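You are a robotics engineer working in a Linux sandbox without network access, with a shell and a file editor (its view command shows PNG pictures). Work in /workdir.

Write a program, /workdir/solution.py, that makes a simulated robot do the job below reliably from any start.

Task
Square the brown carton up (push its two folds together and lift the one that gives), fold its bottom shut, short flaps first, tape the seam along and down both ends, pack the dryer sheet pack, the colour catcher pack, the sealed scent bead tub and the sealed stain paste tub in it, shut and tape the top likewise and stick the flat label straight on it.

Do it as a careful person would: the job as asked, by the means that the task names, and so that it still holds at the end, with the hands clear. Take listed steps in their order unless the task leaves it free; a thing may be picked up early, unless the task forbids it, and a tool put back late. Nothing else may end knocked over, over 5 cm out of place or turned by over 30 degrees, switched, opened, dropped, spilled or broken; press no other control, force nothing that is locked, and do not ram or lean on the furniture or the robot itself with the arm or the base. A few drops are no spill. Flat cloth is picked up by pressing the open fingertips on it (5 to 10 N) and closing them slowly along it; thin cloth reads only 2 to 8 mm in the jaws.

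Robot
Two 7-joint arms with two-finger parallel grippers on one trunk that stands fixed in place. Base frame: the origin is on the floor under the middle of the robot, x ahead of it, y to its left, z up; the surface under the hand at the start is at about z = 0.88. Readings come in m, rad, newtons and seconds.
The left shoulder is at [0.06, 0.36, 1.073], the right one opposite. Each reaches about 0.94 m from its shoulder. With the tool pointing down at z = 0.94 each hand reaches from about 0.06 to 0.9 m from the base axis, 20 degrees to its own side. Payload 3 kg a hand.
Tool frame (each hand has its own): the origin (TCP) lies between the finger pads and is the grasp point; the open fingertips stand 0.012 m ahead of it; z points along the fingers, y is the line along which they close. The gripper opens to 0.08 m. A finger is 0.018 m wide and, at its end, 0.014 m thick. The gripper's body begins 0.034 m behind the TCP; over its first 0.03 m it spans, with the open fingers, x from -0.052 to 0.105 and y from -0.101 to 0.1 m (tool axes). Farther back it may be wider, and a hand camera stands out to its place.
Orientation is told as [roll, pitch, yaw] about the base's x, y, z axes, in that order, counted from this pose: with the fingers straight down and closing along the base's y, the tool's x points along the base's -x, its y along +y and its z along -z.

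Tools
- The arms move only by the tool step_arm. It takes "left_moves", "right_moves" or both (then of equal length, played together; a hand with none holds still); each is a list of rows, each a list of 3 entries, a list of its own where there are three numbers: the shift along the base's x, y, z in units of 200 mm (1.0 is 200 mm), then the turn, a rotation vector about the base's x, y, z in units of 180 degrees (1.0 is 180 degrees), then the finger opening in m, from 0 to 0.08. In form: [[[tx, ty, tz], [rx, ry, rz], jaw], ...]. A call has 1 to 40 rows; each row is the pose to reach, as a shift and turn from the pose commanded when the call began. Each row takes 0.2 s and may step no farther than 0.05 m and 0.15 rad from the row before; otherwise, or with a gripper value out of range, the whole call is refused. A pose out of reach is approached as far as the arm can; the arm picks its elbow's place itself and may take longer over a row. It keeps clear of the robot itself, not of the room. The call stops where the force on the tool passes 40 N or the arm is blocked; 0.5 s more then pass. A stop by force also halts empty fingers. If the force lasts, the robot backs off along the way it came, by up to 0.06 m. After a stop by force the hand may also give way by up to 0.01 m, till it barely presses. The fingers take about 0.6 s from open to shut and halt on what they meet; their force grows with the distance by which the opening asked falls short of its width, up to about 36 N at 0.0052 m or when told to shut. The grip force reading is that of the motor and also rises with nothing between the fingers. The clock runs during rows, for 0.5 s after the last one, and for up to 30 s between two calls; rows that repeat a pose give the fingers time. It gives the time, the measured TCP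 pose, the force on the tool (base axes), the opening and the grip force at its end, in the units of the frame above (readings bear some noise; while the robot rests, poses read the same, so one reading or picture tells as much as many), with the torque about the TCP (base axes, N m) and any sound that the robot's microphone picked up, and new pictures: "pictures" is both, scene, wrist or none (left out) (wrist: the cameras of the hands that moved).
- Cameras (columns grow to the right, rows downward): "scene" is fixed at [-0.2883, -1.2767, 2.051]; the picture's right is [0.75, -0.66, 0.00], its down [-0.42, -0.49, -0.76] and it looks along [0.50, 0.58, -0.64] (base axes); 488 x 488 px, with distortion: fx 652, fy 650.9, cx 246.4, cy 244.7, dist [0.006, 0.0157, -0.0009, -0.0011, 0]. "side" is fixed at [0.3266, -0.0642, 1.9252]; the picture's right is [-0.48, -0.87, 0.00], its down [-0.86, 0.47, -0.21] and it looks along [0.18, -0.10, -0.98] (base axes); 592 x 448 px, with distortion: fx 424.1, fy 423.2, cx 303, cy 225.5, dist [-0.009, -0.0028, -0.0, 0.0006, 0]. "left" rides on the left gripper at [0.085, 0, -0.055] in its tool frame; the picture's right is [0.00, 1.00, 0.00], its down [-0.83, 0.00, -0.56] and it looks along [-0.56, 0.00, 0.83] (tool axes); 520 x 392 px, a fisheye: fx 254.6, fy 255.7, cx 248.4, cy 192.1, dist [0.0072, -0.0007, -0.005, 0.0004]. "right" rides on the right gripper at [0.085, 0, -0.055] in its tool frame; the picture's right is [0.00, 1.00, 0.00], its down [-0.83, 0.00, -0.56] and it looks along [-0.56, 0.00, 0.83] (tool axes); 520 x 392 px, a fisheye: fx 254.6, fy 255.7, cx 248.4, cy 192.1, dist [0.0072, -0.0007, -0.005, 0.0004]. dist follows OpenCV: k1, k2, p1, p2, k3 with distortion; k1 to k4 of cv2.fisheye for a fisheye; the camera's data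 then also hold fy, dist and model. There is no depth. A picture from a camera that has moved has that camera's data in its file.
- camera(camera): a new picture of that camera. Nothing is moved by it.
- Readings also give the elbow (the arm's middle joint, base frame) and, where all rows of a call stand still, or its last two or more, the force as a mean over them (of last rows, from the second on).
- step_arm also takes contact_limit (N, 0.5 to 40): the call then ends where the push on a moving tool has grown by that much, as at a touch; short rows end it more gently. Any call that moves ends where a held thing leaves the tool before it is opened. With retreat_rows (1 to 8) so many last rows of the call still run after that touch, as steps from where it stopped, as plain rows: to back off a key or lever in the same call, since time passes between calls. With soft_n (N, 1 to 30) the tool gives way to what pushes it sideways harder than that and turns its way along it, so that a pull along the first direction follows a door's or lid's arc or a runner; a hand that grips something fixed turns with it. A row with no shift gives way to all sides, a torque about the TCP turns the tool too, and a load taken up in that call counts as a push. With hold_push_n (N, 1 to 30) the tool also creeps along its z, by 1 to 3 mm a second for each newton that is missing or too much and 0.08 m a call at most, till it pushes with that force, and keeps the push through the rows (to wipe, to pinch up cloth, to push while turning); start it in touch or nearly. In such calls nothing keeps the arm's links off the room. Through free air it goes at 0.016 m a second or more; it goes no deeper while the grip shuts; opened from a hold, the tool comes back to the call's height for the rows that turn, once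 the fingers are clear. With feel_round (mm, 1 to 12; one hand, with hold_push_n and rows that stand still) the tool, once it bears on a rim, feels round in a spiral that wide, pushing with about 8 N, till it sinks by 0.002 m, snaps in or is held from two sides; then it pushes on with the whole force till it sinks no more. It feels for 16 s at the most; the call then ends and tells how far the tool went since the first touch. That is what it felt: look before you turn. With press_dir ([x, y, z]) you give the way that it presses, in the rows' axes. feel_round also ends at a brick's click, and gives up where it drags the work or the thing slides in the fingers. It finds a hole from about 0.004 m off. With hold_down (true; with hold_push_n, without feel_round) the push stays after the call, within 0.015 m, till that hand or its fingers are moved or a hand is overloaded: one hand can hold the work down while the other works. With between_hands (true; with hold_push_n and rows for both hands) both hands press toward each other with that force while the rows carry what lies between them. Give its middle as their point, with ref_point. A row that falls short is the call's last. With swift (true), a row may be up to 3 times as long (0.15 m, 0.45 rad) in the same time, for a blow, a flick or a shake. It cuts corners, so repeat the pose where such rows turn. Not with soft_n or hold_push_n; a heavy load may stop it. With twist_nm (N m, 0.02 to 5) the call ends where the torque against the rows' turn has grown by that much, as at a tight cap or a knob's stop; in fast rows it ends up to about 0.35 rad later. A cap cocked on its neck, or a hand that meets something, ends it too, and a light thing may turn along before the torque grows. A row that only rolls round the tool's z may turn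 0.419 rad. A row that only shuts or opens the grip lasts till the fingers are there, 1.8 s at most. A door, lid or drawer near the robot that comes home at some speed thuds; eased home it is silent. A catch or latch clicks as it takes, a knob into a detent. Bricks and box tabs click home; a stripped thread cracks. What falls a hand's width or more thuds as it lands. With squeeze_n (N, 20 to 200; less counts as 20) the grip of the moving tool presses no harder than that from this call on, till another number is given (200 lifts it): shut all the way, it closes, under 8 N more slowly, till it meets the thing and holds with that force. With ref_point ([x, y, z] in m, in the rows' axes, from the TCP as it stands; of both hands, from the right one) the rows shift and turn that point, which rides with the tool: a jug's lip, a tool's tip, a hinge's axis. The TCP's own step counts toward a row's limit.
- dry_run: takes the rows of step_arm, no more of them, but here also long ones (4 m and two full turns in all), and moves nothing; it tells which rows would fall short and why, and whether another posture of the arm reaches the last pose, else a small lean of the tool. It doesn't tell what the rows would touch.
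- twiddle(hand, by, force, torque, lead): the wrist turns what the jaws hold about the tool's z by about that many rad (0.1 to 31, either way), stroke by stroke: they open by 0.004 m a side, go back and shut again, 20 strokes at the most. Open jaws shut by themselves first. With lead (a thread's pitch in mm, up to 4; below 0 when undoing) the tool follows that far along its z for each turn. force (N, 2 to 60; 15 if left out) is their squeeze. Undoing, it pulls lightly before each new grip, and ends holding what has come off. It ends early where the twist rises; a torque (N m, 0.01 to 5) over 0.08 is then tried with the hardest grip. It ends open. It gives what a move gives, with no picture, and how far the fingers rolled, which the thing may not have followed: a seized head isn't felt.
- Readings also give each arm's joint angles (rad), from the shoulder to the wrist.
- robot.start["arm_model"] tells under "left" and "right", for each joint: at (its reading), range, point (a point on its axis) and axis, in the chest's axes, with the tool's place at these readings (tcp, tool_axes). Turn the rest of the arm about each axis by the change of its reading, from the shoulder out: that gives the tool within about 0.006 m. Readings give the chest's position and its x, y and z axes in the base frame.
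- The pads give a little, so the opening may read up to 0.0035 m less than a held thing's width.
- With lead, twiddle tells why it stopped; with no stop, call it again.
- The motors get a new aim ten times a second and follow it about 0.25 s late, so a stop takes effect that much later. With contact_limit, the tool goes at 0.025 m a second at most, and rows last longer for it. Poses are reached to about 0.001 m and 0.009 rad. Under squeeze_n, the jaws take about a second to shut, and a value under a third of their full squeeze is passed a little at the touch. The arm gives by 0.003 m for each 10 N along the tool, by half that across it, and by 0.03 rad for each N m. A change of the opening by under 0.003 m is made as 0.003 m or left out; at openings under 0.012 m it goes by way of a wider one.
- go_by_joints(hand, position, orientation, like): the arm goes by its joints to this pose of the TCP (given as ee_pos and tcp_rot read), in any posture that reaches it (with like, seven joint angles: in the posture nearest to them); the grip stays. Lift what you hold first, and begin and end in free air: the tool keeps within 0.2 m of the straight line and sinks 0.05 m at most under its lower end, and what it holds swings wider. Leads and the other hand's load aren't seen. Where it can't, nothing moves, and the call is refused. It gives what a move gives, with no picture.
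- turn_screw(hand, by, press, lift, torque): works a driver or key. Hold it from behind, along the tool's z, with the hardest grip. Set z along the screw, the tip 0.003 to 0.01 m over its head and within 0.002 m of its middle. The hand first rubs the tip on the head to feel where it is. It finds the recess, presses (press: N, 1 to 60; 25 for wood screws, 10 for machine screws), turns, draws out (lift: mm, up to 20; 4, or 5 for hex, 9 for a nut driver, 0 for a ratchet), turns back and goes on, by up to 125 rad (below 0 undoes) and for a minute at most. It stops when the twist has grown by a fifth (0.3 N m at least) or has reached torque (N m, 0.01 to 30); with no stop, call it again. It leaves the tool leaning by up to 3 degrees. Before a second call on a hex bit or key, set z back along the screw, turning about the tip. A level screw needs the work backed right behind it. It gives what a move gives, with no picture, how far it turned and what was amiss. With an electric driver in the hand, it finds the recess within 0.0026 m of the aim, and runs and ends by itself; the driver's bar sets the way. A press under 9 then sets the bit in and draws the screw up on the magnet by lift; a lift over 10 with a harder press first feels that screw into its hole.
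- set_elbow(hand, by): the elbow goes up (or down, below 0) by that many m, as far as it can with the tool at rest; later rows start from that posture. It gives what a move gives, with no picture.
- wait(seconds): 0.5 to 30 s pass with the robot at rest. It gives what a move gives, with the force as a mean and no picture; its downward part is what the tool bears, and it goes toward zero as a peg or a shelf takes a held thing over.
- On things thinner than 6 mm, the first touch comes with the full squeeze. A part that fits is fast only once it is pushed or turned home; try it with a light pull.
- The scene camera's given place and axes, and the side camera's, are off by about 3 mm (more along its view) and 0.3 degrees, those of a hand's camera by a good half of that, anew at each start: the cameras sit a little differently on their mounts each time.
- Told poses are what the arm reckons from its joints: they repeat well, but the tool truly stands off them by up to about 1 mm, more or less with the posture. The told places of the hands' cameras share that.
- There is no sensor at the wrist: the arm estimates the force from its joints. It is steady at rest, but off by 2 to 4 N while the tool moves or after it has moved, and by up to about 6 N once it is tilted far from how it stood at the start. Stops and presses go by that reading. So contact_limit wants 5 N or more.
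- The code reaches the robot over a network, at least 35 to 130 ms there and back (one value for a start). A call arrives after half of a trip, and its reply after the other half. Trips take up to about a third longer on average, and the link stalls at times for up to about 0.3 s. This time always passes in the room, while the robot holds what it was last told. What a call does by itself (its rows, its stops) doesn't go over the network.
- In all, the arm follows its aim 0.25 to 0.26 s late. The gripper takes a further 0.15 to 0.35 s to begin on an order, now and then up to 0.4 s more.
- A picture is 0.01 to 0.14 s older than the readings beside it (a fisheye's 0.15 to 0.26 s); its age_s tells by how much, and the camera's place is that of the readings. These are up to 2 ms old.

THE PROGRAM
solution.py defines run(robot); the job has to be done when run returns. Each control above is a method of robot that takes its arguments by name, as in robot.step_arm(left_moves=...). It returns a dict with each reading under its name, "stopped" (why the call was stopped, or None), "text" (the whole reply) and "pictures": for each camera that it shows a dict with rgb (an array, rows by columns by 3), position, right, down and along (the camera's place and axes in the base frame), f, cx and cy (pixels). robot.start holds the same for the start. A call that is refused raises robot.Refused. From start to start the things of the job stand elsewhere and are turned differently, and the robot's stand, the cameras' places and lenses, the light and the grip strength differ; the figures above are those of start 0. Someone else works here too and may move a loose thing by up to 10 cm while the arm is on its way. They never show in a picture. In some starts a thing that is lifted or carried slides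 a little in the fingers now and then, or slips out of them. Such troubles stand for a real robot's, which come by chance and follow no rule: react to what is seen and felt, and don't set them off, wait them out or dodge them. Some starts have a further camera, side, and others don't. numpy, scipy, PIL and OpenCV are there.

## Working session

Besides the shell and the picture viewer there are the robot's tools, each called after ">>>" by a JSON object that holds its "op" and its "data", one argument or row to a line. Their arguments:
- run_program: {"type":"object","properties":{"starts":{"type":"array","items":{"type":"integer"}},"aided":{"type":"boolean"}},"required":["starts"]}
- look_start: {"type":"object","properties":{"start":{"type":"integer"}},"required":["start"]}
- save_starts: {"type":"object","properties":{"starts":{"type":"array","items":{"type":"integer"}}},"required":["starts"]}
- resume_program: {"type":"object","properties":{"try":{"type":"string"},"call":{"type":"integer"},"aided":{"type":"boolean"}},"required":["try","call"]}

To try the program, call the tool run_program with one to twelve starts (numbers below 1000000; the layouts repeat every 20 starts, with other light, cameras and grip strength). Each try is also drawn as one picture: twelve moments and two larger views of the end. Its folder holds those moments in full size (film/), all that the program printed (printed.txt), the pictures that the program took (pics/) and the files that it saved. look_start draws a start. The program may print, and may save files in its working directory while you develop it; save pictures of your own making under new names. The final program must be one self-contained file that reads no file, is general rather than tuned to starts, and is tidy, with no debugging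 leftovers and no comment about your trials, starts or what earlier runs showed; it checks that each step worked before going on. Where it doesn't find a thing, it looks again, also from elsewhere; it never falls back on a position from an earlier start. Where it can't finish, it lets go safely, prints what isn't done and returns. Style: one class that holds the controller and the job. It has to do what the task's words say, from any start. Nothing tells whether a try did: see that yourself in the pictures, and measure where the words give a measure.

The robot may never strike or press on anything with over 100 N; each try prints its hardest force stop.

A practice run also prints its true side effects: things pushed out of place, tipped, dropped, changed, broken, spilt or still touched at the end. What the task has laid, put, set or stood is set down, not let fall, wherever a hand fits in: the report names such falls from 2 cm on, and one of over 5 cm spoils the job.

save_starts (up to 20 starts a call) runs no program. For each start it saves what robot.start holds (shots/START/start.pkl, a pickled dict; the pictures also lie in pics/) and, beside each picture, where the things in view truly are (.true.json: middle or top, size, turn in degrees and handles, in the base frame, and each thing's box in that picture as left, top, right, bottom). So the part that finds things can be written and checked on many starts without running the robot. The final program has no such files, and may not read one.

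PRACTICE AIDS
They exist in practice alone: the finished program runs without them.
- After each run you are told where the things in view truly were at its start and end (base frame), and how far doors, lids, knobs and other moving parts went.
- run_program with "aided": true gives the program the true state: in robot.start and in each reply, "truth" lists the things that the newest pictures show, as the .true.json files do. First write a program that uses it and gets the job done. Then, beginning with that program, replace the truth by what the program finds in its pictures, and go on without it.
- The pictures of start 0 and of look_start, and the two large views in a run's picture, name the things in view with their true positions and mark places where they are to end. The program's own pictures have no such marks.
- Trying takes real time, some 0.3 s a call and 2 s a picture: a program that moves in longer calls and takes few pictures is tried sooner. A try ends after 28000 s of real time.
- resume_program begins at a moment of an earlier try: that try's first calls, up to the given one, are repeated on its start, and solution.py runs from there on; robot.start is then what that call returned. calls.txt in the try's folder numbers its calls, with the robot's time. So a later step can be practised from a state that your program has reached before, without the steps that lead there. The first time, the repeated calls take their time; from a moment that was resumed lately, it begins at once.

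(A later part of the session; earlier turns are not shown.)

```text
truly, at the start (base frame, m): brown carton middle [0.588, -0.122, 0.882], turned -88.0 degrees; dryer sheet pack middle [0.563, 0.227, 0.917], turned -90.0 degrees; brown carton inside top [0.549, -0.124, 0.976], turned -88.0 degrees; colour catcher pack middle [0.564, 0.117, 0.915], turned -90.0 degrees; sealed scent bead tub middle [0.483, 0.227, 0.916], turned -90.0 degrees; sealed stain paste tub middle [0.484, 0.117, 0.912], turned -90.0 degrees; flat label middle [0.683, 0.173, 0.967], turned -90.0 degrees; brown carton left wall middle [0.588, -0.11, 0.889], turned to 2.0 degrees (shut 90.0, open 0.0); brown carton left top flap middle [0.677, -0.107, 0.889], turned to 0.0 degrees (shut 90.0, open 0.0); brown carton front top flap middle [0.681, -0.119, 0.882], turned to 0.0 degrees (shut 90.0, open 0.0); brown carton back wall middle [0.594, -0.307, 0.892], turned to 178.0 degrees (shut 90.0, open 0.0); brown carton back top flap middle [0.687, -0.304, 0.892], turned to 0.0 degrees (shut 90.0, open 0.0); brown carton left bottom flap middle [0.499, -0.112, 0.889], turned to 0.0 degrees (shut 90.0, open 0.0); supplies work board middle [0.608, 0.173, 0.886], turned -90.0 degrees; brown carton right wall middle [0.595, -0.32, 0.885], turned to 2.0 degrees (shut 90.0, open 0.0); label feeder middle [0.709, 0.173, 0.929], turned -90.0 degrees
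truly, at the end (base frame, m): brown carton middle [0.588, -0.122, 0.882], turned -88.0 degrees; dryer sheet pack middle [0.563, 0.227, 0.917], turned -90.0 degrees; brown carton inside top [0.549, -0.124, 0.976], turned -88.0 degrees; colour catcher pack middle [0.564, 0.117, 0.915], turned -90.0 degrees; sealed scent bead tub middle [0.483, 0.226, 0.916], turned -90.0 degrees; sealed stain paste tub middle [0.484, 0.117, 0.912], turned -90.0 degrees; flat label middle [0.683, 0.173, 0.967], turned -90.0 degrees; supplies work board middle [0.608, 0.173, 0.886], turned -90.0 degrees; label feeder middle [0.709, 0.173, 0.929], turned -90.0 degrees; red tape gun middle [0.589, -0.534, 0.921], turned -6.0 degrees; brown carton back bottom flap middle [0.502, -0.31, 0.892], turned to 0.0 degrees (shut 90.0, open 0.0); brown carton right bottom flap middle [0.506, -0.322, 0.885], turned to -0.0 degrees (shut 90.0, open 0.0); brown carton back wall middle [0.594, -0.307, 0.892], turned to 178.0 degrees (shut 90.0, open 0.0); tape gun work board middle [0.596, -0.534, 0.886], turned -96.0 degrees; brown carton back top flap middle [0.687, -0.304, 0.892], turned to 0.0 degrees (shut 90.0, open 0.0); brown carton left wall middle [0.588, -0.11, 0.889], turned to 2.0 degrees (shut 90.0, open 0.0)
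truly, parts that move: brown carton left wall turns from 90 (shut) to 0 (open) degrees: 2 at the start, 2 to 2 on the way, 2 at the end; brown carton left top flap turns from 90 (shut) to 0 (open) degrees: 0 at the start, 0 to 0 on the way, 0 at the end; brown carton front top flap turns from 90 (shut) to 0 (open) degrees: 0 at the start, 0 to 0 on the way, 0 at the end; brown carton back wall turns from 90 (shut) to 0 (open) degrees: 178 at the start, 178 to 178 on the way, 178 at the end; brown carton back top flap turns from 90 (shut) to 0 (open) degrees: 0 at the start, 0 to 0 on the way, 0 at the end; brown carton left bottom flap turns from 90 (shut) to 0 (open) degrees: 0 at the start, 0 to 0 on the way, 0 at the end; brown carton right wall turns from 90 (shut) to 0 (open) degrees: 2 at the start, 2 to 2 on the way, 2 at the end; brown carton back bottom flap turns from 90 (shut) to 0 (open) degrees: 0 at the start, 0 to 0 on the way, 0 at the end
[3] flat [0.588, -0.122, 0.882] -88.0 0 a=2.0  F [ 1. -0.  0.] [ 1. -0. -1.] err [1 1 0] [0 0 0] gun [296.  68.  36.] 0.0801
    gun [0.589, -0.533, 0.921] -6.0 0
    gun [0.589, -0.533, 0.921] -6.0 0
   in hand gun [(array([-45.,  17.,  10.]), -6.0, 0), (array([ 17.,  18., 290.]), -96.0, 0)] 0.022 33.2
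   in hand gun [(array([-44.,  18.,  10.]), -39.0, 51), (array([-179., -219.,  207.]), -96.0, 0)] 0.022 33.6
    paste [0.484, 0.117, 0.912] -90.0 0
    paste [0.484, 0.117, 0.912] -90.0 0
    paste [0.484, 0.117, 0.912] -90.0 0
    paste [0.484, 0.117, 0.912] -90.0 0
   in hand paste [(array([-0.,  0., 14.]), -90.0, 0)] 0.0518 19.4
   in hand paste [(array([ 1., -0., 14.]), -90.0, 0)] 0.0518 19.2
    bead [0.483, 0.227, 0.916] -90.0 0
    bead [0.483, 0.227, 0.916] -90.0 0
    bead [0.483, 0.227, 0.916] -90.0 0
    bead [0.483, 0.227, 0.916] -90.0 0
   in hand bead [(array([ 1., -0., 18.]), -90.0, 0)] 0.0479 18.1
   in hand bead [(array([-0.,  0., 18.]), -90.0, 0)] 0.0479 18.5
    catcher [0.564, 0.117, 0.915] -90.0 0
    catcher [0.564, 0.117, 0.915] -90.0 0
    catcher [0.564, 0.117, 0.915] -90.0 0
    catcher [0.564, 0.117, 0.915] -90.0 0
   in hand catcher [(array([ 1., -1., 21.]), -90.0, 0)] 0.0308 18.5
   in hand catcher [(array([ 1., -0., 22.]), -90.0, 0)] 0.0308 18.7
    dryer [0.563, 0.227, 0.917] -90.0 0
    dryer [0.563, 0.227, 0.917] -90.0 0
    dryer [0.563, 0.227, 0.917] -90.0 0
    dryer [0.563, 0.227, 0.917] -90.0 0
   in hand dryer [(array([ 0.,  0., 19.]), -90.0, 0)] 0.035 18.0
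   in hand dryer [(array([ 0., -0., 20.]), -90.0, 0)] 0.035 17.5

start 13: the program ran to its end; ended at 107 s after 89 calls; force stops 0; side effects: none; picture: runs/064_start13/film.png
truly, at the start (base frame, m): brown carton middle [0.504, -0.136, 0.882], turned -95.0 degrees; dryer sheet pack middle [0.511, 0.178, 0.917], turned -90.0 degrees; brown carton inside top [0.465, -0.132, 0.976], turned -95.0 degrees; colour catcher pack middle [0.511, 0.068, 0.915], turned -90.0 degrees; sealed scent bead tub middle [0.431, 0.177, 0.916], turned -90.0 degrees; sealed stain paste tub middle [0.431, 0.067, 0.912], turned -90.0 degrees; flat label middle [0.631, 0.123, 0.967], turned -90.0 degrees; label feeder middle [0.657, 0.123, 0.929], turned -90.0 degrees; brown carton back wall middle [0.487, -0.32, 0.892], turned to 178.0 degrees (shut 90.0, open 0.0); brown carton back top flap middle [0.579, -0.328, 0.892], turned to 0.0 degrees (shut 90.0, open 0.0); supplies work board middle [0.556, 0.123, 0.886], turned -90.0 degrees; brown carton right top flap middle [0.574, -0.341, 0.885], turned to -0.0 degrees (shut 90.0, open 0.0); brown carton right wall middle [0.486, -0.333, 0.885], turned to 2.0 degrees (shut 90.0, open 0.0); brown carton back bottom flap middle [0.395, -0.312, 0.892], turned to 0.0 degrees (shut 90.0, open 0.0); brown carton right bottom flap middle [0.398, -0.324, 0.885], turned to -0.0 degrees (shut 90.0, open 0.0); brown carton left top flap middle [0.594, -0.131, 0.889], turned to 0.0 degrees (shut 90.0, open 0.0)
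truly, at the end (base frame, m): dryer sheet pack middle [0.511, 0.177, 0.917], turned -90.0 degrees; brown carton inside top [0.465, -0.132, 0.976], turned -95.0 degrees; colour catcher pack middle [0.511, 0.067, 0.915], turned -90.0 degrees; sealed scent bead tub middle [0.431, 0.178, 0.916], turned -90.0 degrees; sealed stain paste tub middle [0.431, 0.067, 0.912], turned -90.0 degrees; flat label middle [0.631, 0.123, 0.967], turned -90.0 degrees; supplies work board middle [0.556, 0.123, 0.886], turned -90.0 degrees; label feeder middle [0.657, 0.123, 0.929], turned -90.0 degrees; red tape gun middle [0.558, -0.574, 0.921], turned -14.0 degrees; tape gun work board middle [0.564, -0.575, 0.886], turned -104.0 degrees; brown carton back wall middle [0.487, -0.32, 0.892], turned to 178.0 degrees (shut 90.0, open 0.0); brown carton right bottom flap middle [0.398, -0.324, 0.885], turned to -0.0 degrees (shut 90.0, open 0.0); brown carton back bottom flap middle [0.395, -0.312, 0.892], turned to 0.0 degrees (shut 90.0, open 0.0); brown carton back top flap middle [0.579, -0.328, 0.892], turned to 0.0 degrees (shut 90.0, open 0.0); brown carton left wall middle [0.505, -0.123, 0.889], turned to 2.0 degrees (shut 90.0, open 0.0); brown carton left bottom flap middle [0.417, -0.115, 0.889], turned to 0.0 degrees (shut 90.0, open 0.0)
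truly, parts that move: brown carton back wall turns from 90 (shut) to 0 (open) degrees: 178 at the start, 178 to 178 on the way, 178 at the end; brown carton back top flap turns from 90 (shut) to 0 (open) degrees: 0 at the start, 0 to 0 on the way, 0 at the end; brown carton right top flap turns from 90 (shut) to 0 (open) degrees: -0 at the start, -0 to -0 on the way, -0 at the end; brown carton right wall turns from 90 (shut) to 0 (open) degrees: 2 at the start, 2 to 2 on the way, 2 at the end; brown carton back bottom flap turns from 90 (shut) to 0 (open) degrees: 0 at the start, 0 to 0 on the way, 0 at the end; brown carton right bottom flap turns from 90 (shut) to 0 (open) degrees: -0 at the start, -0 to -0 on the way, -0 at the end; brown carton left top flap turns from 90 (shut) to 0 (open) degrees: 0 at the start, 0 to 0 on the way, 0 at the end; brown carton left bottom flap turns from 90 (shut) to 0 (open) degrees: 0 at the start, 0 to 0 on the way, 0 at the end
[3] flat None None None a=2.0  F [-0.  0.  0.] [1. 1. 0.] err [0 0 0] [-1  0  0] gun [294.  88.  26.] 0.08
    gun [0.558, -0.573, 0.921] -14.0 0
    gun [0.558, -0.573, 0.921] -14.0 0
   in hand gun [(array([-44.,  17.,  11.]), -14.0, 0), (array([ 17.,  17., 289.]), -104.0, 0)] 0.022 43.0
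   in hand gun [(array([-45.,  16.,  10.]), -39.0, 51), (array([-184., -223.,  203.]), -104.0, 0)] 0.022 43.3
    paste [0.431, 0.067, 0.912] -90.0 0
    paste [0.431, 0.067, 0.912] -90.0 0
    paste [0.431, 0.067, 0.912] -90.0 0
    paste [0.431, 0.067, 0.912] -90.0 0
   in hand paste [(array([ 0., -0., 14.]), -90.0, 0)] 0.052 16.4
   in hand paste [(array([ 0.,  0., 15.]), -90.0, 0)] 0.052 17.0
    bead [0.431, 0.177, 0.916] -90.0 0
    bead [0.431, 0.177, 0.916] -90.0 0
    bead [0.431, 0.177, 0.916] -90.0 0
    bead [0.431, 0.177, 0.916] -90.0 0
   in hand bead [(array([ 1., -0., 18.]), -90.0, 0)] 0.0479 16.7
   in hand bead [(array([ 1., -0., 18.]), -90.0, 0)] 0.0479 17.0
    catcher [0.511, 0.068, 0.915] -90.0 0
    catcher [0.511, 0.068, 0.915] -90.0 0
    catcher [0.511, 0.068, 0.915] -90.0 0
    catcher [0.511, 0.068, 0.915] -90.0 0
   in hand catcher [(array([-0.,  0., 22.]), -90.0, 0)] 0.0308 20.6
   in hand catcher [(array([ 0., -0., 21.]), -90.0, 0)] 0.0308 20.4
    dryer [0.511, 0.178, 0.917] -90.0 0
    dryer [0.511, 0.178, 0.917] -90.0 0
    dryer [0.511, 0.178, 0.917] -90.0 0
    dryer [0.511, 0.178, 0.917] -90.0 0
   in hand dryer [(array([-1., -0., 20.]), -90.0, 0)] 0.0348 20.5
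   in hand dryer [(array([-1., -0., 21.]), -90.0, 0)] 0.0348 20.2
```

```bash
cd /workdir; ls; cat dev/job.py
```

```text
ak.py
dev
kin.py
mk.py
mock.py
mont.py
ortho.py
pics
runs
shots
showtruth.py
solution.py
start0
v
import numpy as np
import cv2
from scipy.spatial.transform import Rotation as Rot

X, Y, Z = np.eye(3)
DOWN = np.diag([-1.0, 1.0, -1.0])
SIDE = {"left": 1.0, "right": -1.0}

HOME = {"left": ([0.48, 0.12, 1.26], [-1.05, -0.78, 0.84, 2.24, 1.57, 1.9, 1.3]),
        "right": ([0.48, -0.56, 1.26], [-0.3, 0.1, -0.55, 1.64, 0.88, 2.2, 0.92])}

LENGTH, WIDTH, HEIGHT, CARD, FLAP = 0.21, 0.185, 0.091, 0.0035, 0.094
SHORT_HINGE = 0.041
TIP_EDGE = np.array([-0.009, 0.0, 0.012])
HEEL = np.array([-0.052, 0.0, -0.055])


def vec(*values):
    return np.array(values, float)


def unit(v):
    return np.asarray(v, float) / np.linalg.norm(v)


def turn(axis, degrees):
    return Rot.from_rotvec(unit(axis) * np.radians(degrees)).as_matrix()


def tool(z, x):
    z = unit(z)
    x = unit(x - z * np.dot(x, z))
    return np.column_stack([x, np.cross(z, x), z])


def cos(degrees):
    return np.cos(np.radians(degrees))


def sin(degrees):
    return np.sin(np.radians(degrees))


ITEMS = {"paste": (0.053, 0.053, 0.04), "bead": (0.049, 0.049, 0.048), "catcher": (0.032, 0.07, 0.046), "dryer": (0.036, 0.075, 0.05)}
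GUN_GRIP = vec(-0.186, 0.034, 0.0)
GUN_HOLD = turn(Y, -14) @ DOWN


class Packer:
    def __init__(self, robot):
        self.robot = robot
        self.now = robot.start
        self.aim = {hand: self.measured(hand) for hand in SIDE}
        self.jaw = {hand: 0.08 for hand in SIDE}
        self.table = 0.88
        self.yaw = 0.0

    def measured(self, hand):
        return (np.array(self.now[hand + "_ee_pos"], float),
                Rot.from_euler("xyz", self.now[hand + "_tcp_rot"]).as_matrix() @ DOWN)

    def force(self, hand):
        return np.array(self.now.get(hand + "_mean force", self.now[hand + "_wrist_force"]), float)

    def play(self, rows, **options):
        count = len(next(iter(rows.values())))
        for first in range(0, count, 40):
            moves = {}
            for hand, path in rows.items():
                p0, R0 = self.aim[hand]
                moves[hand + "_moves"] = [[((p - p0) / 0.2).tolist(),
                                           (Rot.from_matrix(R @ R0.T).as_rotvec() / np.pi).tolist(), float(jaw)]
                                          for p, R, jaw in path[first:first + 40]]
            self.now = self.robot.step_arm(**moves, **options)
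            short = "out of reach" in self.now["text"]
            loose = short or self.now["stopped"] or "soft_n" in options or "hold_push_n" in options
            for hand, path in rows.items():
                p, R, self.jaw[hand] = path[first:first + 40][-1]
                self.aim[hand] = self.measured(hand) if loose else (p, R)
            if self.now["stopped"]:
                return False
        return True

    def go(self, left=None, right=None, speed=0.2, spin=0.65, hold=0, **options):
        ways = {}
        for hand, way in (("left", left), ("right", right)):
            if way is None:
                continue
            ways[hand] = [(*self.aim[hand], self.jaw[hand])]
            for point in [way] if isinstance(way, tuple) else way:
                point = point + (None,) * (3 - len(point))
                ways[hand].append(tuple(old if new is None else new for new, old in zip(point, ways[hand][-1])))
        rows = {hand: [] for hand in ways}
        for k in range(1, max(len(way) for way in ways.values())):
            legs = {hand: (way[min(k - 1, len(way) - 1)], way[min(k, len(way) - 1)]) for hand, way in ways.items()}
            turns = {hand: Rot.from_matrix(b[1] @ a[1].T).as_rotvec() for hand, (a, b) in legs.items()}
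            seconds = max(max(np.linalg.norm(b[0] - a[0]) / speed, np.linalg.norm(turns[hand]) / spin)
                          for hand, (a, b) in legs.items())
            count = max(1, int(np.ceil(seconds / 0.2 - 1e-6)))
            for hand, (a, b) in legs.items():
                rows[hand] += [(a[0] + t * (b[0] - a[0]), Rot.from_rotvec(t * turns[hand]).as_matrix() @ a[1], b[2])
                               for t in np.arange(1, count + 1) / count]
        return self.play({hand: path + path[-1:] * hold for hand, path in rows.items()}, **options)

    def free(self, *hands):
        for hand in hands or SIDE:
            self.aim[hand] = self.measured(hand)

    def swing(self, hand, p, R, like):
        self.now = self.robot.go_by_joints(hand=hand, position=p.tolist(), like=list(like),
                                           orientation=Rot.from_matrix(R @ DOWN.T).as_euler("xyz").tolist())
        self.free(hand)

    def both(self, pairs, **options):
        return self.go(left=[pair[0] for pair in pairs], right=[pair[1] for pair in pairs], **options)

    def rest_pose(self, hand):
        s = SIDE[hand]
        return self.spot + vec(-0.02, s * 0.26, 0.32), turn(X, s * 28) @ tool(-s * Y, Z), 0.08

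    def stand_back(self, *hands):
        self.go(**{hand: self.rest_pose(hand) for hand in hands or SIDE})

    def relax(self, *hands):
        for hand in hands or SIDE:
            place, joints = HOME[hand]
            self.swing(hand, vec(*place), self.rest_pose(hand)[1], joints)
        self.stand_back(*hands)

    def within_reach(self):
        return self.spot - np.clip(self.spot[0] - 0.53, 0.0, 0.035) * X

    # ---- squaring

    def drag_flat(self):
        self.stand_back()
        middle, along = self.find_flat()
        self.go(right=[(middle + 0.15 * Z, tool(-Z, np.cross(along, Z)), 0.08), (middle + 0.035 * Z,)])
        middle, along = self.find_flat()
        self.go(right=(middle + 0.035 * Z, tool(-Z, np.cross(along, Z))))
        self.go(right=(middle + 0.01 * Z,), contact_limit=8)
        self.go(right=(vec(self.spot[0] - 0.025, self.spot[1], self.aim["right"][0][2]), DOWN), speed=0.05, spin=0.3, hold_push_n=8)
        self.go(right=(self.spot + 0.1 * Z,))
        self.free()
        self.go(right=(self.spot + vec(-0.02, -0.15, 0.25), DOWN), left=(self.spot + vec(-0.04, 0.17, 0.25), DOWN))

    @staticmethod
    def stop_pose(corner, angle):
        tilt = np.interp(angle, (36, 50, 60), (-8, 20, 24))
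        R = turn(X, -tilt) @ tool(-Z, Y)
        height = 0.002 + 0.012 * cos(tilt) + 0.009 * abs(sin(tilt))

        def wall(z):
            return CARD * sin(angle) - max(0.0, z - CARD * (1 + cos(angle))) * cos(angle) / sin(angle)

        stop = max(wall(height + p[2]) - p[1] for p in (R @ TIP_EDGE, R @ vec(-0.009, 0, 0.007), R @ HEEL))
        return corner + vec(0, stop, height), R, 0.05

    @staticmethod
    def raised_fold(corner, angle):
        return corner + vec(0, -LENGTH - WIDTH * cos(angle), CARD + WIDTH * sin(angle))

    def push_pose(self, corner, angle):
        R = turn(X, -2) @ tool(-Z, Y)
        edge = self.raised_fold(corner, angle) - CARD * vec(0, sin(angle), cos(angle))
        return edge - np.interp(angle, (14, 36), (0.0045, 0.008)) * Z - R @ vec(0.009, 0, 0.012), R, 0.05

    def fork_pose(self, corner, angle):
        pitch = np.interp(angle, (10, 60, 90), (74, 72, 68))
        R = turn(X, 90 - pitch) @ DOWN
        held = min(angle, 90)
        below = 0.05 * cos(pitch) - CARD * (1 + cos(held))
        inward = 0.05 * sin(pitch) - CARD * sin(held) + below / np.tan(np.radians(max(held, pitch)))
        hover = np.interp(angle, (30, 75, 95), (0.002, 0.001, -0.005))
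        jaw = np.interp(angle, (90, 130), (0.05, 0.08))
        return self.raised_fold(corner, angle) + vec(0, inward, CARD + hover) - R @ vec(0, jaw / 2, 0.012), R, jaw

    def square_up(self):
        middle, along = self.find_flat()
        fold = middle + (LENGTH + WIDTH) / 2 * Y

        def poses(lifter, angle, press=None, up=0.0):
            corner = fold + vec(0, -np.interp(angle, (7, 14, 20, 36, 45), (0, 0.006, 0.025, 0.12, 0.14)), up)
            press = np.interp(angle, (7, 14, 20, 40, 80), (0.021, 0.019, 0.01, 0.005, 0.003)) if press is None else press
            return self.stop_pose(corner - press / 2 * Y, angle), lifter(corner + press / 2 * Y, angle)

        push, fork = self.push_pose, self.fork_pose
        self.both([poses(push, 2, -0.016, 0.12), poses(push, 2, -0.016, 0.02)])
        self.state()
        self.both([poses(push, 2, -0.016), poses(push, 2), poses(push, 7), poses(push, 14)], speed=0.03)
        self.note("cracked")
        self.both([poses(push, a) for a in (20, 28, 36)], speed=0.06, hold=5)
        self.note("eased")
        self.both([poses(push, a, press) for a, press in ((28, 0.003), (20, 0.002), (14, 0.001), (8, 0.0), (6, -0.016))], speed=0.06)
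        self.note("let down", ("scene", "right"))
        self.go(right=[poses(push, 6, -0.016, 0.07)[1], poses(fork, 5, -0.016, 0.07)[1], poses(fork, 5, -0.016, 0.02)[1]])
        self.both([poses(fork, 5, -0.016), poses(fork, 5, 0.005), poses(fork, 10, 0.012), poses(fork, 14, 0.012)], speed=0.03)
        self.note("forked", ("scene", "right"))
        for angles in ((20, 28, 36, 40), (45, 50, 60, 70), (80, 90, 95, 100)):
            self.both([poses(fork, a) for a in angles], speed=0.06)
            self.note("arc", ("scene", "right"))
        p = self.aim["left"][0]
        self.go(left=[(p + vec(0, 0.012, 0.03),), (p + vec(0, 0.05, 0.2),), (self.rest_pose("left")[0], DOWN), self.rest_pose("left")])
        self.note("left away", ("left",))
        self.go(right=[poses(fork, a)[1] for a in range(105, 131, 5)], speed=0.06)
        self.now = self.robot.wait(seconds=25)
        self.note("overbent", ("left",))
        self.go(right=[poses(fork, a)[1] for a in range(125, 89, -5)], speed=0.06)
        self.note("back", ("left",))
        self.go(right=poses(fork, 90, -0.02, 0.025)[1], speed=0.04)
        wall = fold + vec(0, -0.14 - LENGTH - CARD, 0.09)
        self.go(right=[(wall + vec(0, -0.06, 0.14), DOWN), (wall + vec(0, -0.055, 0.07), turn(X, -25) @ tool(Y, Z), 0.06)])
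        self.go(right=[(wall - 0.045 * Y,), (wall + 0.055 * Y,), (wall + 0.02 * Y,)], speed=0.06)
        self.stand_back()

    # ---- turning the carton over

    def squeeze_poses(self, axis, roll, tilt, gap):
        R = turn(Y, roll) @ turn(X, -tilt) @ tool(Y, Z)
        right = axis - (LENGTH / 2 + CARD + gap + 0.009 * abs(sin(tilt))) * Y - R @ vec(0, 0, 0.012)
        pivot = turn(Z, 12) @ turn(X, 30) @ tool(-Y, Z)
        left = axis + (LENGTH / 2 + CARD + gap) * Y - pivot @ vec(0.009, 0.014 * np.sign(-pivot[1, 1]), 0.012)
        return (left, pivot, 0.0), (right, R, 0.07)

    def roll_over(self, centre, half, grip, goal, rolls, tilts, lift):
        """half: half sizes (x, z) at the start; grip: axis from the centre."""
        def squeeze(k, gap, up):
            angle = k * (rolls[1] - rolls[0])
            c = centre + k * (goal - centre)
            c[2] = self.table + up + half[0] * abs(sin(angle)) + half[1] * abs(cos(angle))
            return self.squeeze_poses(c + turn(Y, angle) @ grip, rolls[0] + angle, tilts[0] + k * (tilts[1] - tilts[0]), gap)

        self.go(right=(vec(centre[0] - 0.02, centre[1] - 0.2, self.table + 0.3), DOWN))
        self.both([squeeze(0, 0.04, 0.12), squeeze(0, 0.025, 0.06)])
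        self.both([squeeze(0, 0.02, 0)], speed=0.08)
        self.state()
        self.both([squeeze(0, -0.005, 0)], speed=0.03, hold=2)
        self.note("squeezed", ())
        self.both([squeeze(0, -0.005, lift)], speed=0.04)
        self.both([squeeze(k, -0.005, lift) for k in np.linspace(0, 1, 19)[1:]], speed=0.12, spin=0.5)
        self.note("turned")
        self.both([squeeze(1, -0.005, 0.0), squeeze(1, 0.01, 0.0)], speed=0.03)
        self.both([squeeze(1, 0.03, 0.03), squeeze(1, 0.05, 0.15)])
        self.stand_back()

    def stand_up(self):
        centre = self.find_lying()
        self.roll_over(centre, (HEIGHT / 2 + FLAP, WIDTH / 2 + CARD), 0.028 * Z, self.within_reach(), (-90, 0), (0, 0), 0.012)
        self.centre = vec(*self.within_reach()[:2], self.table + HEIGHT / 2 + FLAP)

    # ---- folding

    def short_pose(self, hand, angle, away=0.0, jaw=0.08, up=0.0):
        s = SIDE[hand]
        lever = 0.032
        point = vec(-0.034, s * (LENGTH / 2 + CARD / 2 - lever * sin(angle) + CARD / 2 * cos(angle) + away),
                    SHORT_HINGE + lever * cos(angle) + CARD / 2 * sin(angle) + up)
        R = turn(Y, 35) @ turn(X, s * 18 * angle / 92) @ tool(-s * Y, Z)
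        return self.at_carton(point - R @ (TIP_EDGE - s * (jaw / 2 + 0.014) * Y), R, jaw)

    def at_carton(self, p, R, jaw=0.08):
        return self.centre + turn(Z, self.yaw) @ p, turn(Z, self.yaw) @ R, jaw

    def far_pose(self, angle, up=0.0):
        lever = 0.072
        point = vec(WIDTH / 2 + CARD / 2 - lever * sin(angle) + CARD / 2 * cos(angle), -0.02,
                    HEIGHT / 2 + lever * cos(angle) + CARD / 2 * sin(angle) + up)
        R = turn(Y, np.interp(angle, (10, 80), (-10, 25))) @ DOWN
        return self.at_carton(point - R @ vec(0.009, 0, 0.012) + 0.018 * max(0.0, sin(angle - 65)) * Z, R)

    def near_pose(self, angle, up=0.0, out=0.0):
        lever, jaw = 0.076, 0.035
        point = vec(-(WIDTH / 2 + CARD / 2 - lever * sin(angle) + CARD / 2 * cos(angle)), LENGTH / 2 - 0.02 + out,
                    HEIGHT / 2 + lever * cos(angle) + CARD / 2 * sin(angle) + up)
        R = turn(X, 25) @ tool(-Y, Z)
        return self.at_carton(point - R @ TIP_EDGE + jaw / 2 * X, R, jaw)

    def fold_flaps(self):
        self.relax()
        self.find_carton("open")
        self.both([[self.short_pose(h, 0, away, up=up) for h in SIDE] for away, up in ((0.06, 0.08), (0.03, 0))])
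        self.state()
        self.both([[self.short_pose(h, a) for h in SIDE] for a in (0, 15, 30, 45, 60, 70, 80, 90, 95)], speed=0.03)
        self.note("short")
        self.both([[self.short_pose(h, 95, jaw=jaw) for h in SIDE] for jaw in np.linspace(0.076, 0.04, 10)])
        self.note("pinch", ("scene", "right"))
        self.go(right=[self.short_pose("right", 95, jaw=0.04, up=0.005), self.short_pose("right", 95, 0.06, 0.04, 0.005)], speed=0.05)
        self.go(right=[(self.aim["right"][0] + vec(0, -0.01, 0.15),), self.far_pose(-10, 0.06), self.far_pose(-10)])
        self.go(right=[self.far_pose(a) for a in (0, 10, 20, 30, 40, 50, 60, 70, 80, 92)], speed=0.05)
        self.note("far")
        self.go(left=[self.short_pose("left", 95, jaw=0.06, up=0.005), self.short_pose("left", 95, 0.06, 0.06, 0.005)], speed=0.05)
        self.go(left=[self.near_pose(10, out=0.05), self.near_pose(10)])
        self.go(left=[self.near_pose(a) for a in (20, 30, 40, 50, 60, 70, 80, 90, 94)], speed=0.05)
        self.note("near")
        self.go(right=self.far_pose(90, 0.08), left=self.near_pose(90, 0.08), speed=0.1)
        self.stand_back()

    # ---- taping

    def on_lid(self, across, along, up):
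        return self.centre + turn(Z, self.yaw) @ vec(across, along, HEIGHT / 2 + CARD / 2 + up)

    def take_gun(self):
        self.go(right=(self.spot + vec(-0.02, -0.35, 0.26), turn(Y, 10) @ DOWN))
        roller, G = self.find_gun()
        p, R = roller + G @ GUN_GRIP, G @ GUN_HOLD
        self.go(right=[(p + 0.12 * Z, R, 0.08), (p + 0.06 * Z,)])
        roller, G = self.find_gun()
        p, R = self.gun_home = roller + G @ GUN_GRIP, G @ GUN_HOLD
        self.go(right=(p + 0.04 * Z, R, 0.06))
        self.go(right=(p,), speed=0.06, hold=1)
        self.go(right=(None, None, 0.0), hold=2)
        self.go(right=(p + 0.03 * Z,), speed=0.06)
        self.go(right=(p + 0.25 * Z,))

    def return_gun(self):
        p, R = self.gun_home
        self.go(right=[(p + 0.25 * Z, R), (p + 0.02 * Z,)])
        self.go(right=(p,), speed=0.03, hold=1)
        self.go(right=(None, None, 0.06), hold=1)
        self.go(right=[(p + 0.2 * Z,), self.rest_pose("right")])

    def gun_pose(self, along, up, lean):
        G = turn(Z, self.yaw) @ turn(X, -lean) @ np.column_stack([-Z, -Y, -X])
        return self.on_lid(0, along, up) + G @ GUN_GRIP, G @ GUN_HOLD

    def hold_pose(self, up):
        R = turn(Z, 5) @ turn(X, 44) @ tool(-Y, Z)
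        return self.on_lid(0, 0.035, up) - R @ TIP_EDGE, R, 0.08

    def slide(self, goal, yaw):
        def pose(centre, yaw, up):
            return centre + (HEIGHT / 2 + CARD / 2 + 0.012 + up) * Z, turn(Z, yaw) @ tool(-Z, -Y), 0.08

        goal = vec(*goal[:2], self.centre[2])
        by = yaw - self.yaw
        self.go(right=[(self.spot + vec(0, -0.13, 0.32), DOWN), pose(self.centre, self.yaw, 0.08)])
        self.go(right=pose(self.centre, self.yaw, 0.006), speed=0.05)
        self.go(right=pose(self.centre, self.yaw, -0.005), speed=0.012)
        self.note("pressed", ())
        rounds = max(1, round(abs(by) / 20))
        self.go(right=[pose(self.centre + t * (goal - self.centre) + 0.015 * (turn(Z, 360 * rounds * t) @ Y - Y),
                            self.yaw + t * by, -0.005)
                       for t in np.linspace(0, 1, 10 * rounds + 1)[1:]], speed=0.1)
        self.go(right=pose(goal, self.yaw + by, 0.08), speed=0.06)
        self.go(right=[(self.spot + vec(0, -0.13, 0.32), DOWN), self.rest_pose("right")])
        self.centre, self.yaw = goal, (yaw + 90) % 180 - 90

    def tape_end(self, shape):
        self.relax()
        self.find_carton(shape)
        self.take_gun()
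        self.go(left=self.hold_pose(0.08))
        self.go(left=self.hold_pose(0.006), speed=0.05)
        self.go(left=self.hold_pose(-0.01), speed=0.015)
        self.find_carton("held", "left")
        beside = self.gun_pose(-0.17, 0.02, -5)
        halfway = (beside[0] + self.aim["right"][0]) / 2 + 0.03 * Z, turn(Z, 55) @ tool(X - Z, Y + Z / 2)
        self.go(right=[halfway, beside, self.gun_pose(-0.135, -0.056, -35)])
        self.note("by wall", ("scene", "left", "right"))
        self.state()
        self.go(right=[self.gun_pose(*p) for p in ((-0.114, -0.056, -35), (-0.114, -0.002, -35))], speed=0.03)
        self.note("wall", ())
        self.go(right=[self.gun_pose(*p) for p in ((-0.119, 0.004, -35), (-0.116, 0.012, -35), (-0.108, 0.015, -30),
                                                   (-0.098, 0.013, -20), (-0.094, 0.011, -10), (-0.045, 0.010, -10))], speed=0.03)
        self.note("lid", ("left",))
        self.go(left=[self.hold_pose(0.04), self.rest_pose("left")])
        self.go(right=self.gun_pose(0.035, 0.010, -10), speed=0.05)
        self.note("top", ())
        self.state()
        self.go(right=[self.gun_pose(0.02, 0.13, -5), self.gun_pose(-0.17, 0.06, -5), halfway], speed=0.15)
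        self.return_gun()

    def tape_seam(self):
        spot = self.spot + vec(np.clip(0.53 - self.spot[0], 0.0, 0.03), 0.015, 0)
        self.find_carton("ajar")
        self.slide(spot, 42)
        self.tape_end("ajar")
        self.find_carton("shut")
        self.slide(spot, -138)
        self.tape_end("shut")

    def turn_upright(self):
        self.find_carton("shut")
        self.slide(self.spot, 0)
        self.relax()
        self.find_carton("shut")
        half = (HEIGHT + FLAP + CARD / 2) / 2
        middle = vec(*self.centre[:2], self.table + half)
        self.roll_over(middle, (WIDTH / 2 + CARD, half), self.centre - middle - 0.024 * Z, self.within_reach(), (-180, 0), (-10, 14), 0.03)
        self.centre = vec(*self.within_reach()[:2], self.table + HEIGHT / 2 + CARD / 2)

    # ---- packing

    def spread_pose(self, hand, angle, lever=0.07, up=0.0):
        s = SIDE[hand]
        R = turn(X, s * 52) @ tool(-s * Y, Z)
        return self.at_carton(vec(0, s * (LENGTH / 2 + lever * sin(angle)), SHORT_HINGE + lever * cos(angle) + up) - R @ TIP_EDGE, R)

    def spread_flaps(self):
        self.relax()
        self.find_carton("open")
        self.both([[self.spread_pose(h, -25, up=up) for h in SIDE] for up in (0.06, 0)])
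        self.both([[self.spread_pose(h, a) for h in SIDE] for a in (-10, 0, 15, 30, 45, 60, 70, 80, 90, 100, 110, 120)], speed=0.05)
        self.now = self.robot.wait(seconds=10)
        self.both([[self.spread_pose(h, a) for h in SIDE] for a in (100, 80, 60, 40)], speed=0.08)
        self.both([[self.spread_pose(h, 40, up=0.08) for h in SIDE]])
        self.stand_back()
        self.find_carton("spread")

    def raise_flaps(self):
        def under(hand, angle, lever=0.072, up=0.0):
            p, R, jaw = self.spread_pose(hand, angle, lever, up)
            return p - R @ vec(0.018 + CARD, 0, 0), R, jaw

        self.relax()
        self.find_carton("spread")
        self.both([[under(h, 90, 0.105, up) for h in SIDE] for up in (0.17, 0)])
        self.both([[under(h, a) for h in SIDE] for a in (90, 80, 70, 60, 50, 40, 30, 15, 0, -10, -18)], speed=0.04)
        self.now = self.robot.wait(seconds=5)
        self.both([[under(h, a) for h in SIDE] for a in (0, 20, 40)], speed=0.06)
        self.both([[under(h, 40, up=0.1) for h in SIDE]])
        self.stand_back()

    def pack_item(self, name, slot):
        middle, yaw = self.find_item(name)
        width, length, height = ITEMS[name]
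        goal = self.centre + turn(Z, self.yaw) @ vec(*slot, 0)
        hand = min(SIDE, key=lambda h: max(np.linalg.norm((p - vec(0.06, 0.36 * SIDE[h], 0))[:2]) for p in (middle, goal)))
        other = "left" if hand == "right" else "right"
        s = SIDE[hand]
        self.go(**{other: (vec(0.4, self.spot[1] + (0.72 if other == "left" else -0.3), 1.2), DOWN), hand: (None, DOWN)})
        flat = length > width
        grip = max(height - 0.006, 0.045 * flat)
        high = self.table + 0.2
        self.go(**{hand: (vec(*middle[:2], high + 0.04), turn(Z, yaw - 90 * s if flat else -60 * s) @ DOWN, 0.08)})
        for up in (0.06, 0.03):
            middle, yaw = self.find_item(name, hand)
            R = turn(Z, yaw - 90 * s if flat else -60 * s) @ DOWN
            p = middle + (grip - height / 2) * Z
            self.go(**{hand: (p + up * Z, R)})
        level = turn(Z, self.yaw + (0 if flat else 180)) @ DOWN
        R2 = turn(Z, self.yaw) @ turn(X, 8 * np.sign(slot[1])) @ turn(Y, 0 if flat else 5) @ turn(Z, 0 if flat else 180) @ DOWN
        self.go(**{hand: (p, None, width + 0.022)}, speed=0.05, hold=1)
        self.go(**{hand: (None, None, 0.0)}, hold=2, squeeze_n=20)
        self.note("%s gripped %.4f" % (hand, self.now[hand + "_gripper_width"]), ())
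        goal[2] = self.table + max(2 * CARD + grip + 0.004, 0.05)
        inward = turn(Z, self.yaw) @ vec(-0.01 * np.sign(slot[0]), 0, 0)
        self.go(**{hand: [(vec(*p[:2], high),), (vec(*goal[:2], high) + inward, level)]})
        self.note("carried", (hand,))
        self.go(**{hand: [(goal + inward + 0.08 * Z, R2), (goal + 0.055 * Z,), (goal + 0.03 * Z,)]})
        self.go(**{hand: (goal,)}, speed=0.04, hold=1)
        self.note("set", ())
        self.go(**{hand: (None, None, width + 0.012)}, hold=2)
        self.go(**{hand: [(goal + 0.03 * Z,), (vec(*goal[:2], high) + inward, level), (self.spot + vec(-0.03, 0.17, 0.25), R, 0.08)]}, squeeze_n=200)
        self.note("packed", (hand,))

    def pack(self):
        for name, slot in (("paste", (-0.037, -0.036)), ("bead", (-0.037, 0.038)), ("catcher", (0.036, -0.03)), ("dryer", (0.036, 0.03))):
            self.pack_item(name, slot)

    # ---- label

    def stick_label(self):
        self.find_carton("shut")
        self.slide(self.within_reach() + 0.015 * Y, 80)
        self.relax("right")
        self.find_carton("shut")
        R = turn(Y, 35) @ tool(X, Y)
        self.swing("left", self.spot + vec(0.04, 0.34, 0.24), R, [0.4, 0.1, 0.2, 2.3, -1.6, 0.55, 0.4])
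        self.state()
        p = self.find_label() + vec(-0.053, 0, 0.013)
        self.go(left=[(p + vec(-0.05, 0, 0.03), R, 0.04), (p + vec(-0.03, 0, -0.004),)])
        self.go(left=(p + vec(0, 0, -0.004),), speed=0.03)
        self.go(left=[(p, None, 0.015), (p, None, 0.015), (p, None, 0.0)], hold=3)
        self.note("pinched", ("left",))
        self.go(left=(p + vec(-0.002, 0, 0.05),), speed=0.03)
        self.go(left=(p + 0.15 * Z,), speed=0.08)
        R = turn(Z, self.yaw - 90) @ R
        presser = turn(Z, self.yaw) @ turn(X, 20) @ tool(-Z, -Y)
        self.go(right=[(None, turn(Z, 45) @ DOWN), (self.on_lid(-0.06, -0.11, 0.13), turn(Z, -15) @ presser)])
        self.go(left=(self.on_lid(0.047, 0.021, 0.13), R))
        self.go(left=(self.on_lid(0.047, 0.021, 0.095),))
        self.find_carton("shut", "right")
        self.go(left=[(self.on_lid(0.047, along, up),) for along, up in ((0.021, 0.075), (0.035, 0.055), (0.043, 0.04), (0.047, 0.025))], speed=0.04)
        self.go(right=[(self.on_lid(0.047, -0.075, 0.06), presser, 0.04), (self.on_lid(0.047, -0.045, 0.03),)])
        self.go(right=(self.on_lid(0.047, -0.045, 0.011),), speed=0.03, hold=3)
        self.go(left=(self.on_lid(0.047, 0.047, 0.027), R, 0.012), hold=3)
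        self.go(left=[(self.on_lid(0.047, 0.057, 0.031),), (self.on_lid(0.047, 0.078, 0.036),)], speed=0.02)
        self.go(left=(self.on_lid(0.047, 0.2, 0.15),))
        for along in np.linspace(-0.026, 0.05, 5):
            self.go(right=[(self.aim["right"][0] + 0.011 * Z,), (self.on_lid(0.047, along, 0.022),), (self.on_lid(0.047, along, 0.011),)], speed=0.04, hold=3)
        self.go(right=[(self.aim["right"][0] + 0.05 * Z,), (self.on_lid(0.047, -0.08, 0.16), presser, 0.08)])
        self.find_carton("shut", "right")
        self.find_label()

    def run(self):
        for step in (self.drag_flat, self.square_up, self.stand_up, self.fold_flaps, self.tape_seam, self.turn_upright, self.spread_flaps,
                     self.pack, self.raise_flaps, self.fold_flaps, self.tape_seam, self.stick_label):
            print("==", step.__name__, self.n)
            step()
```

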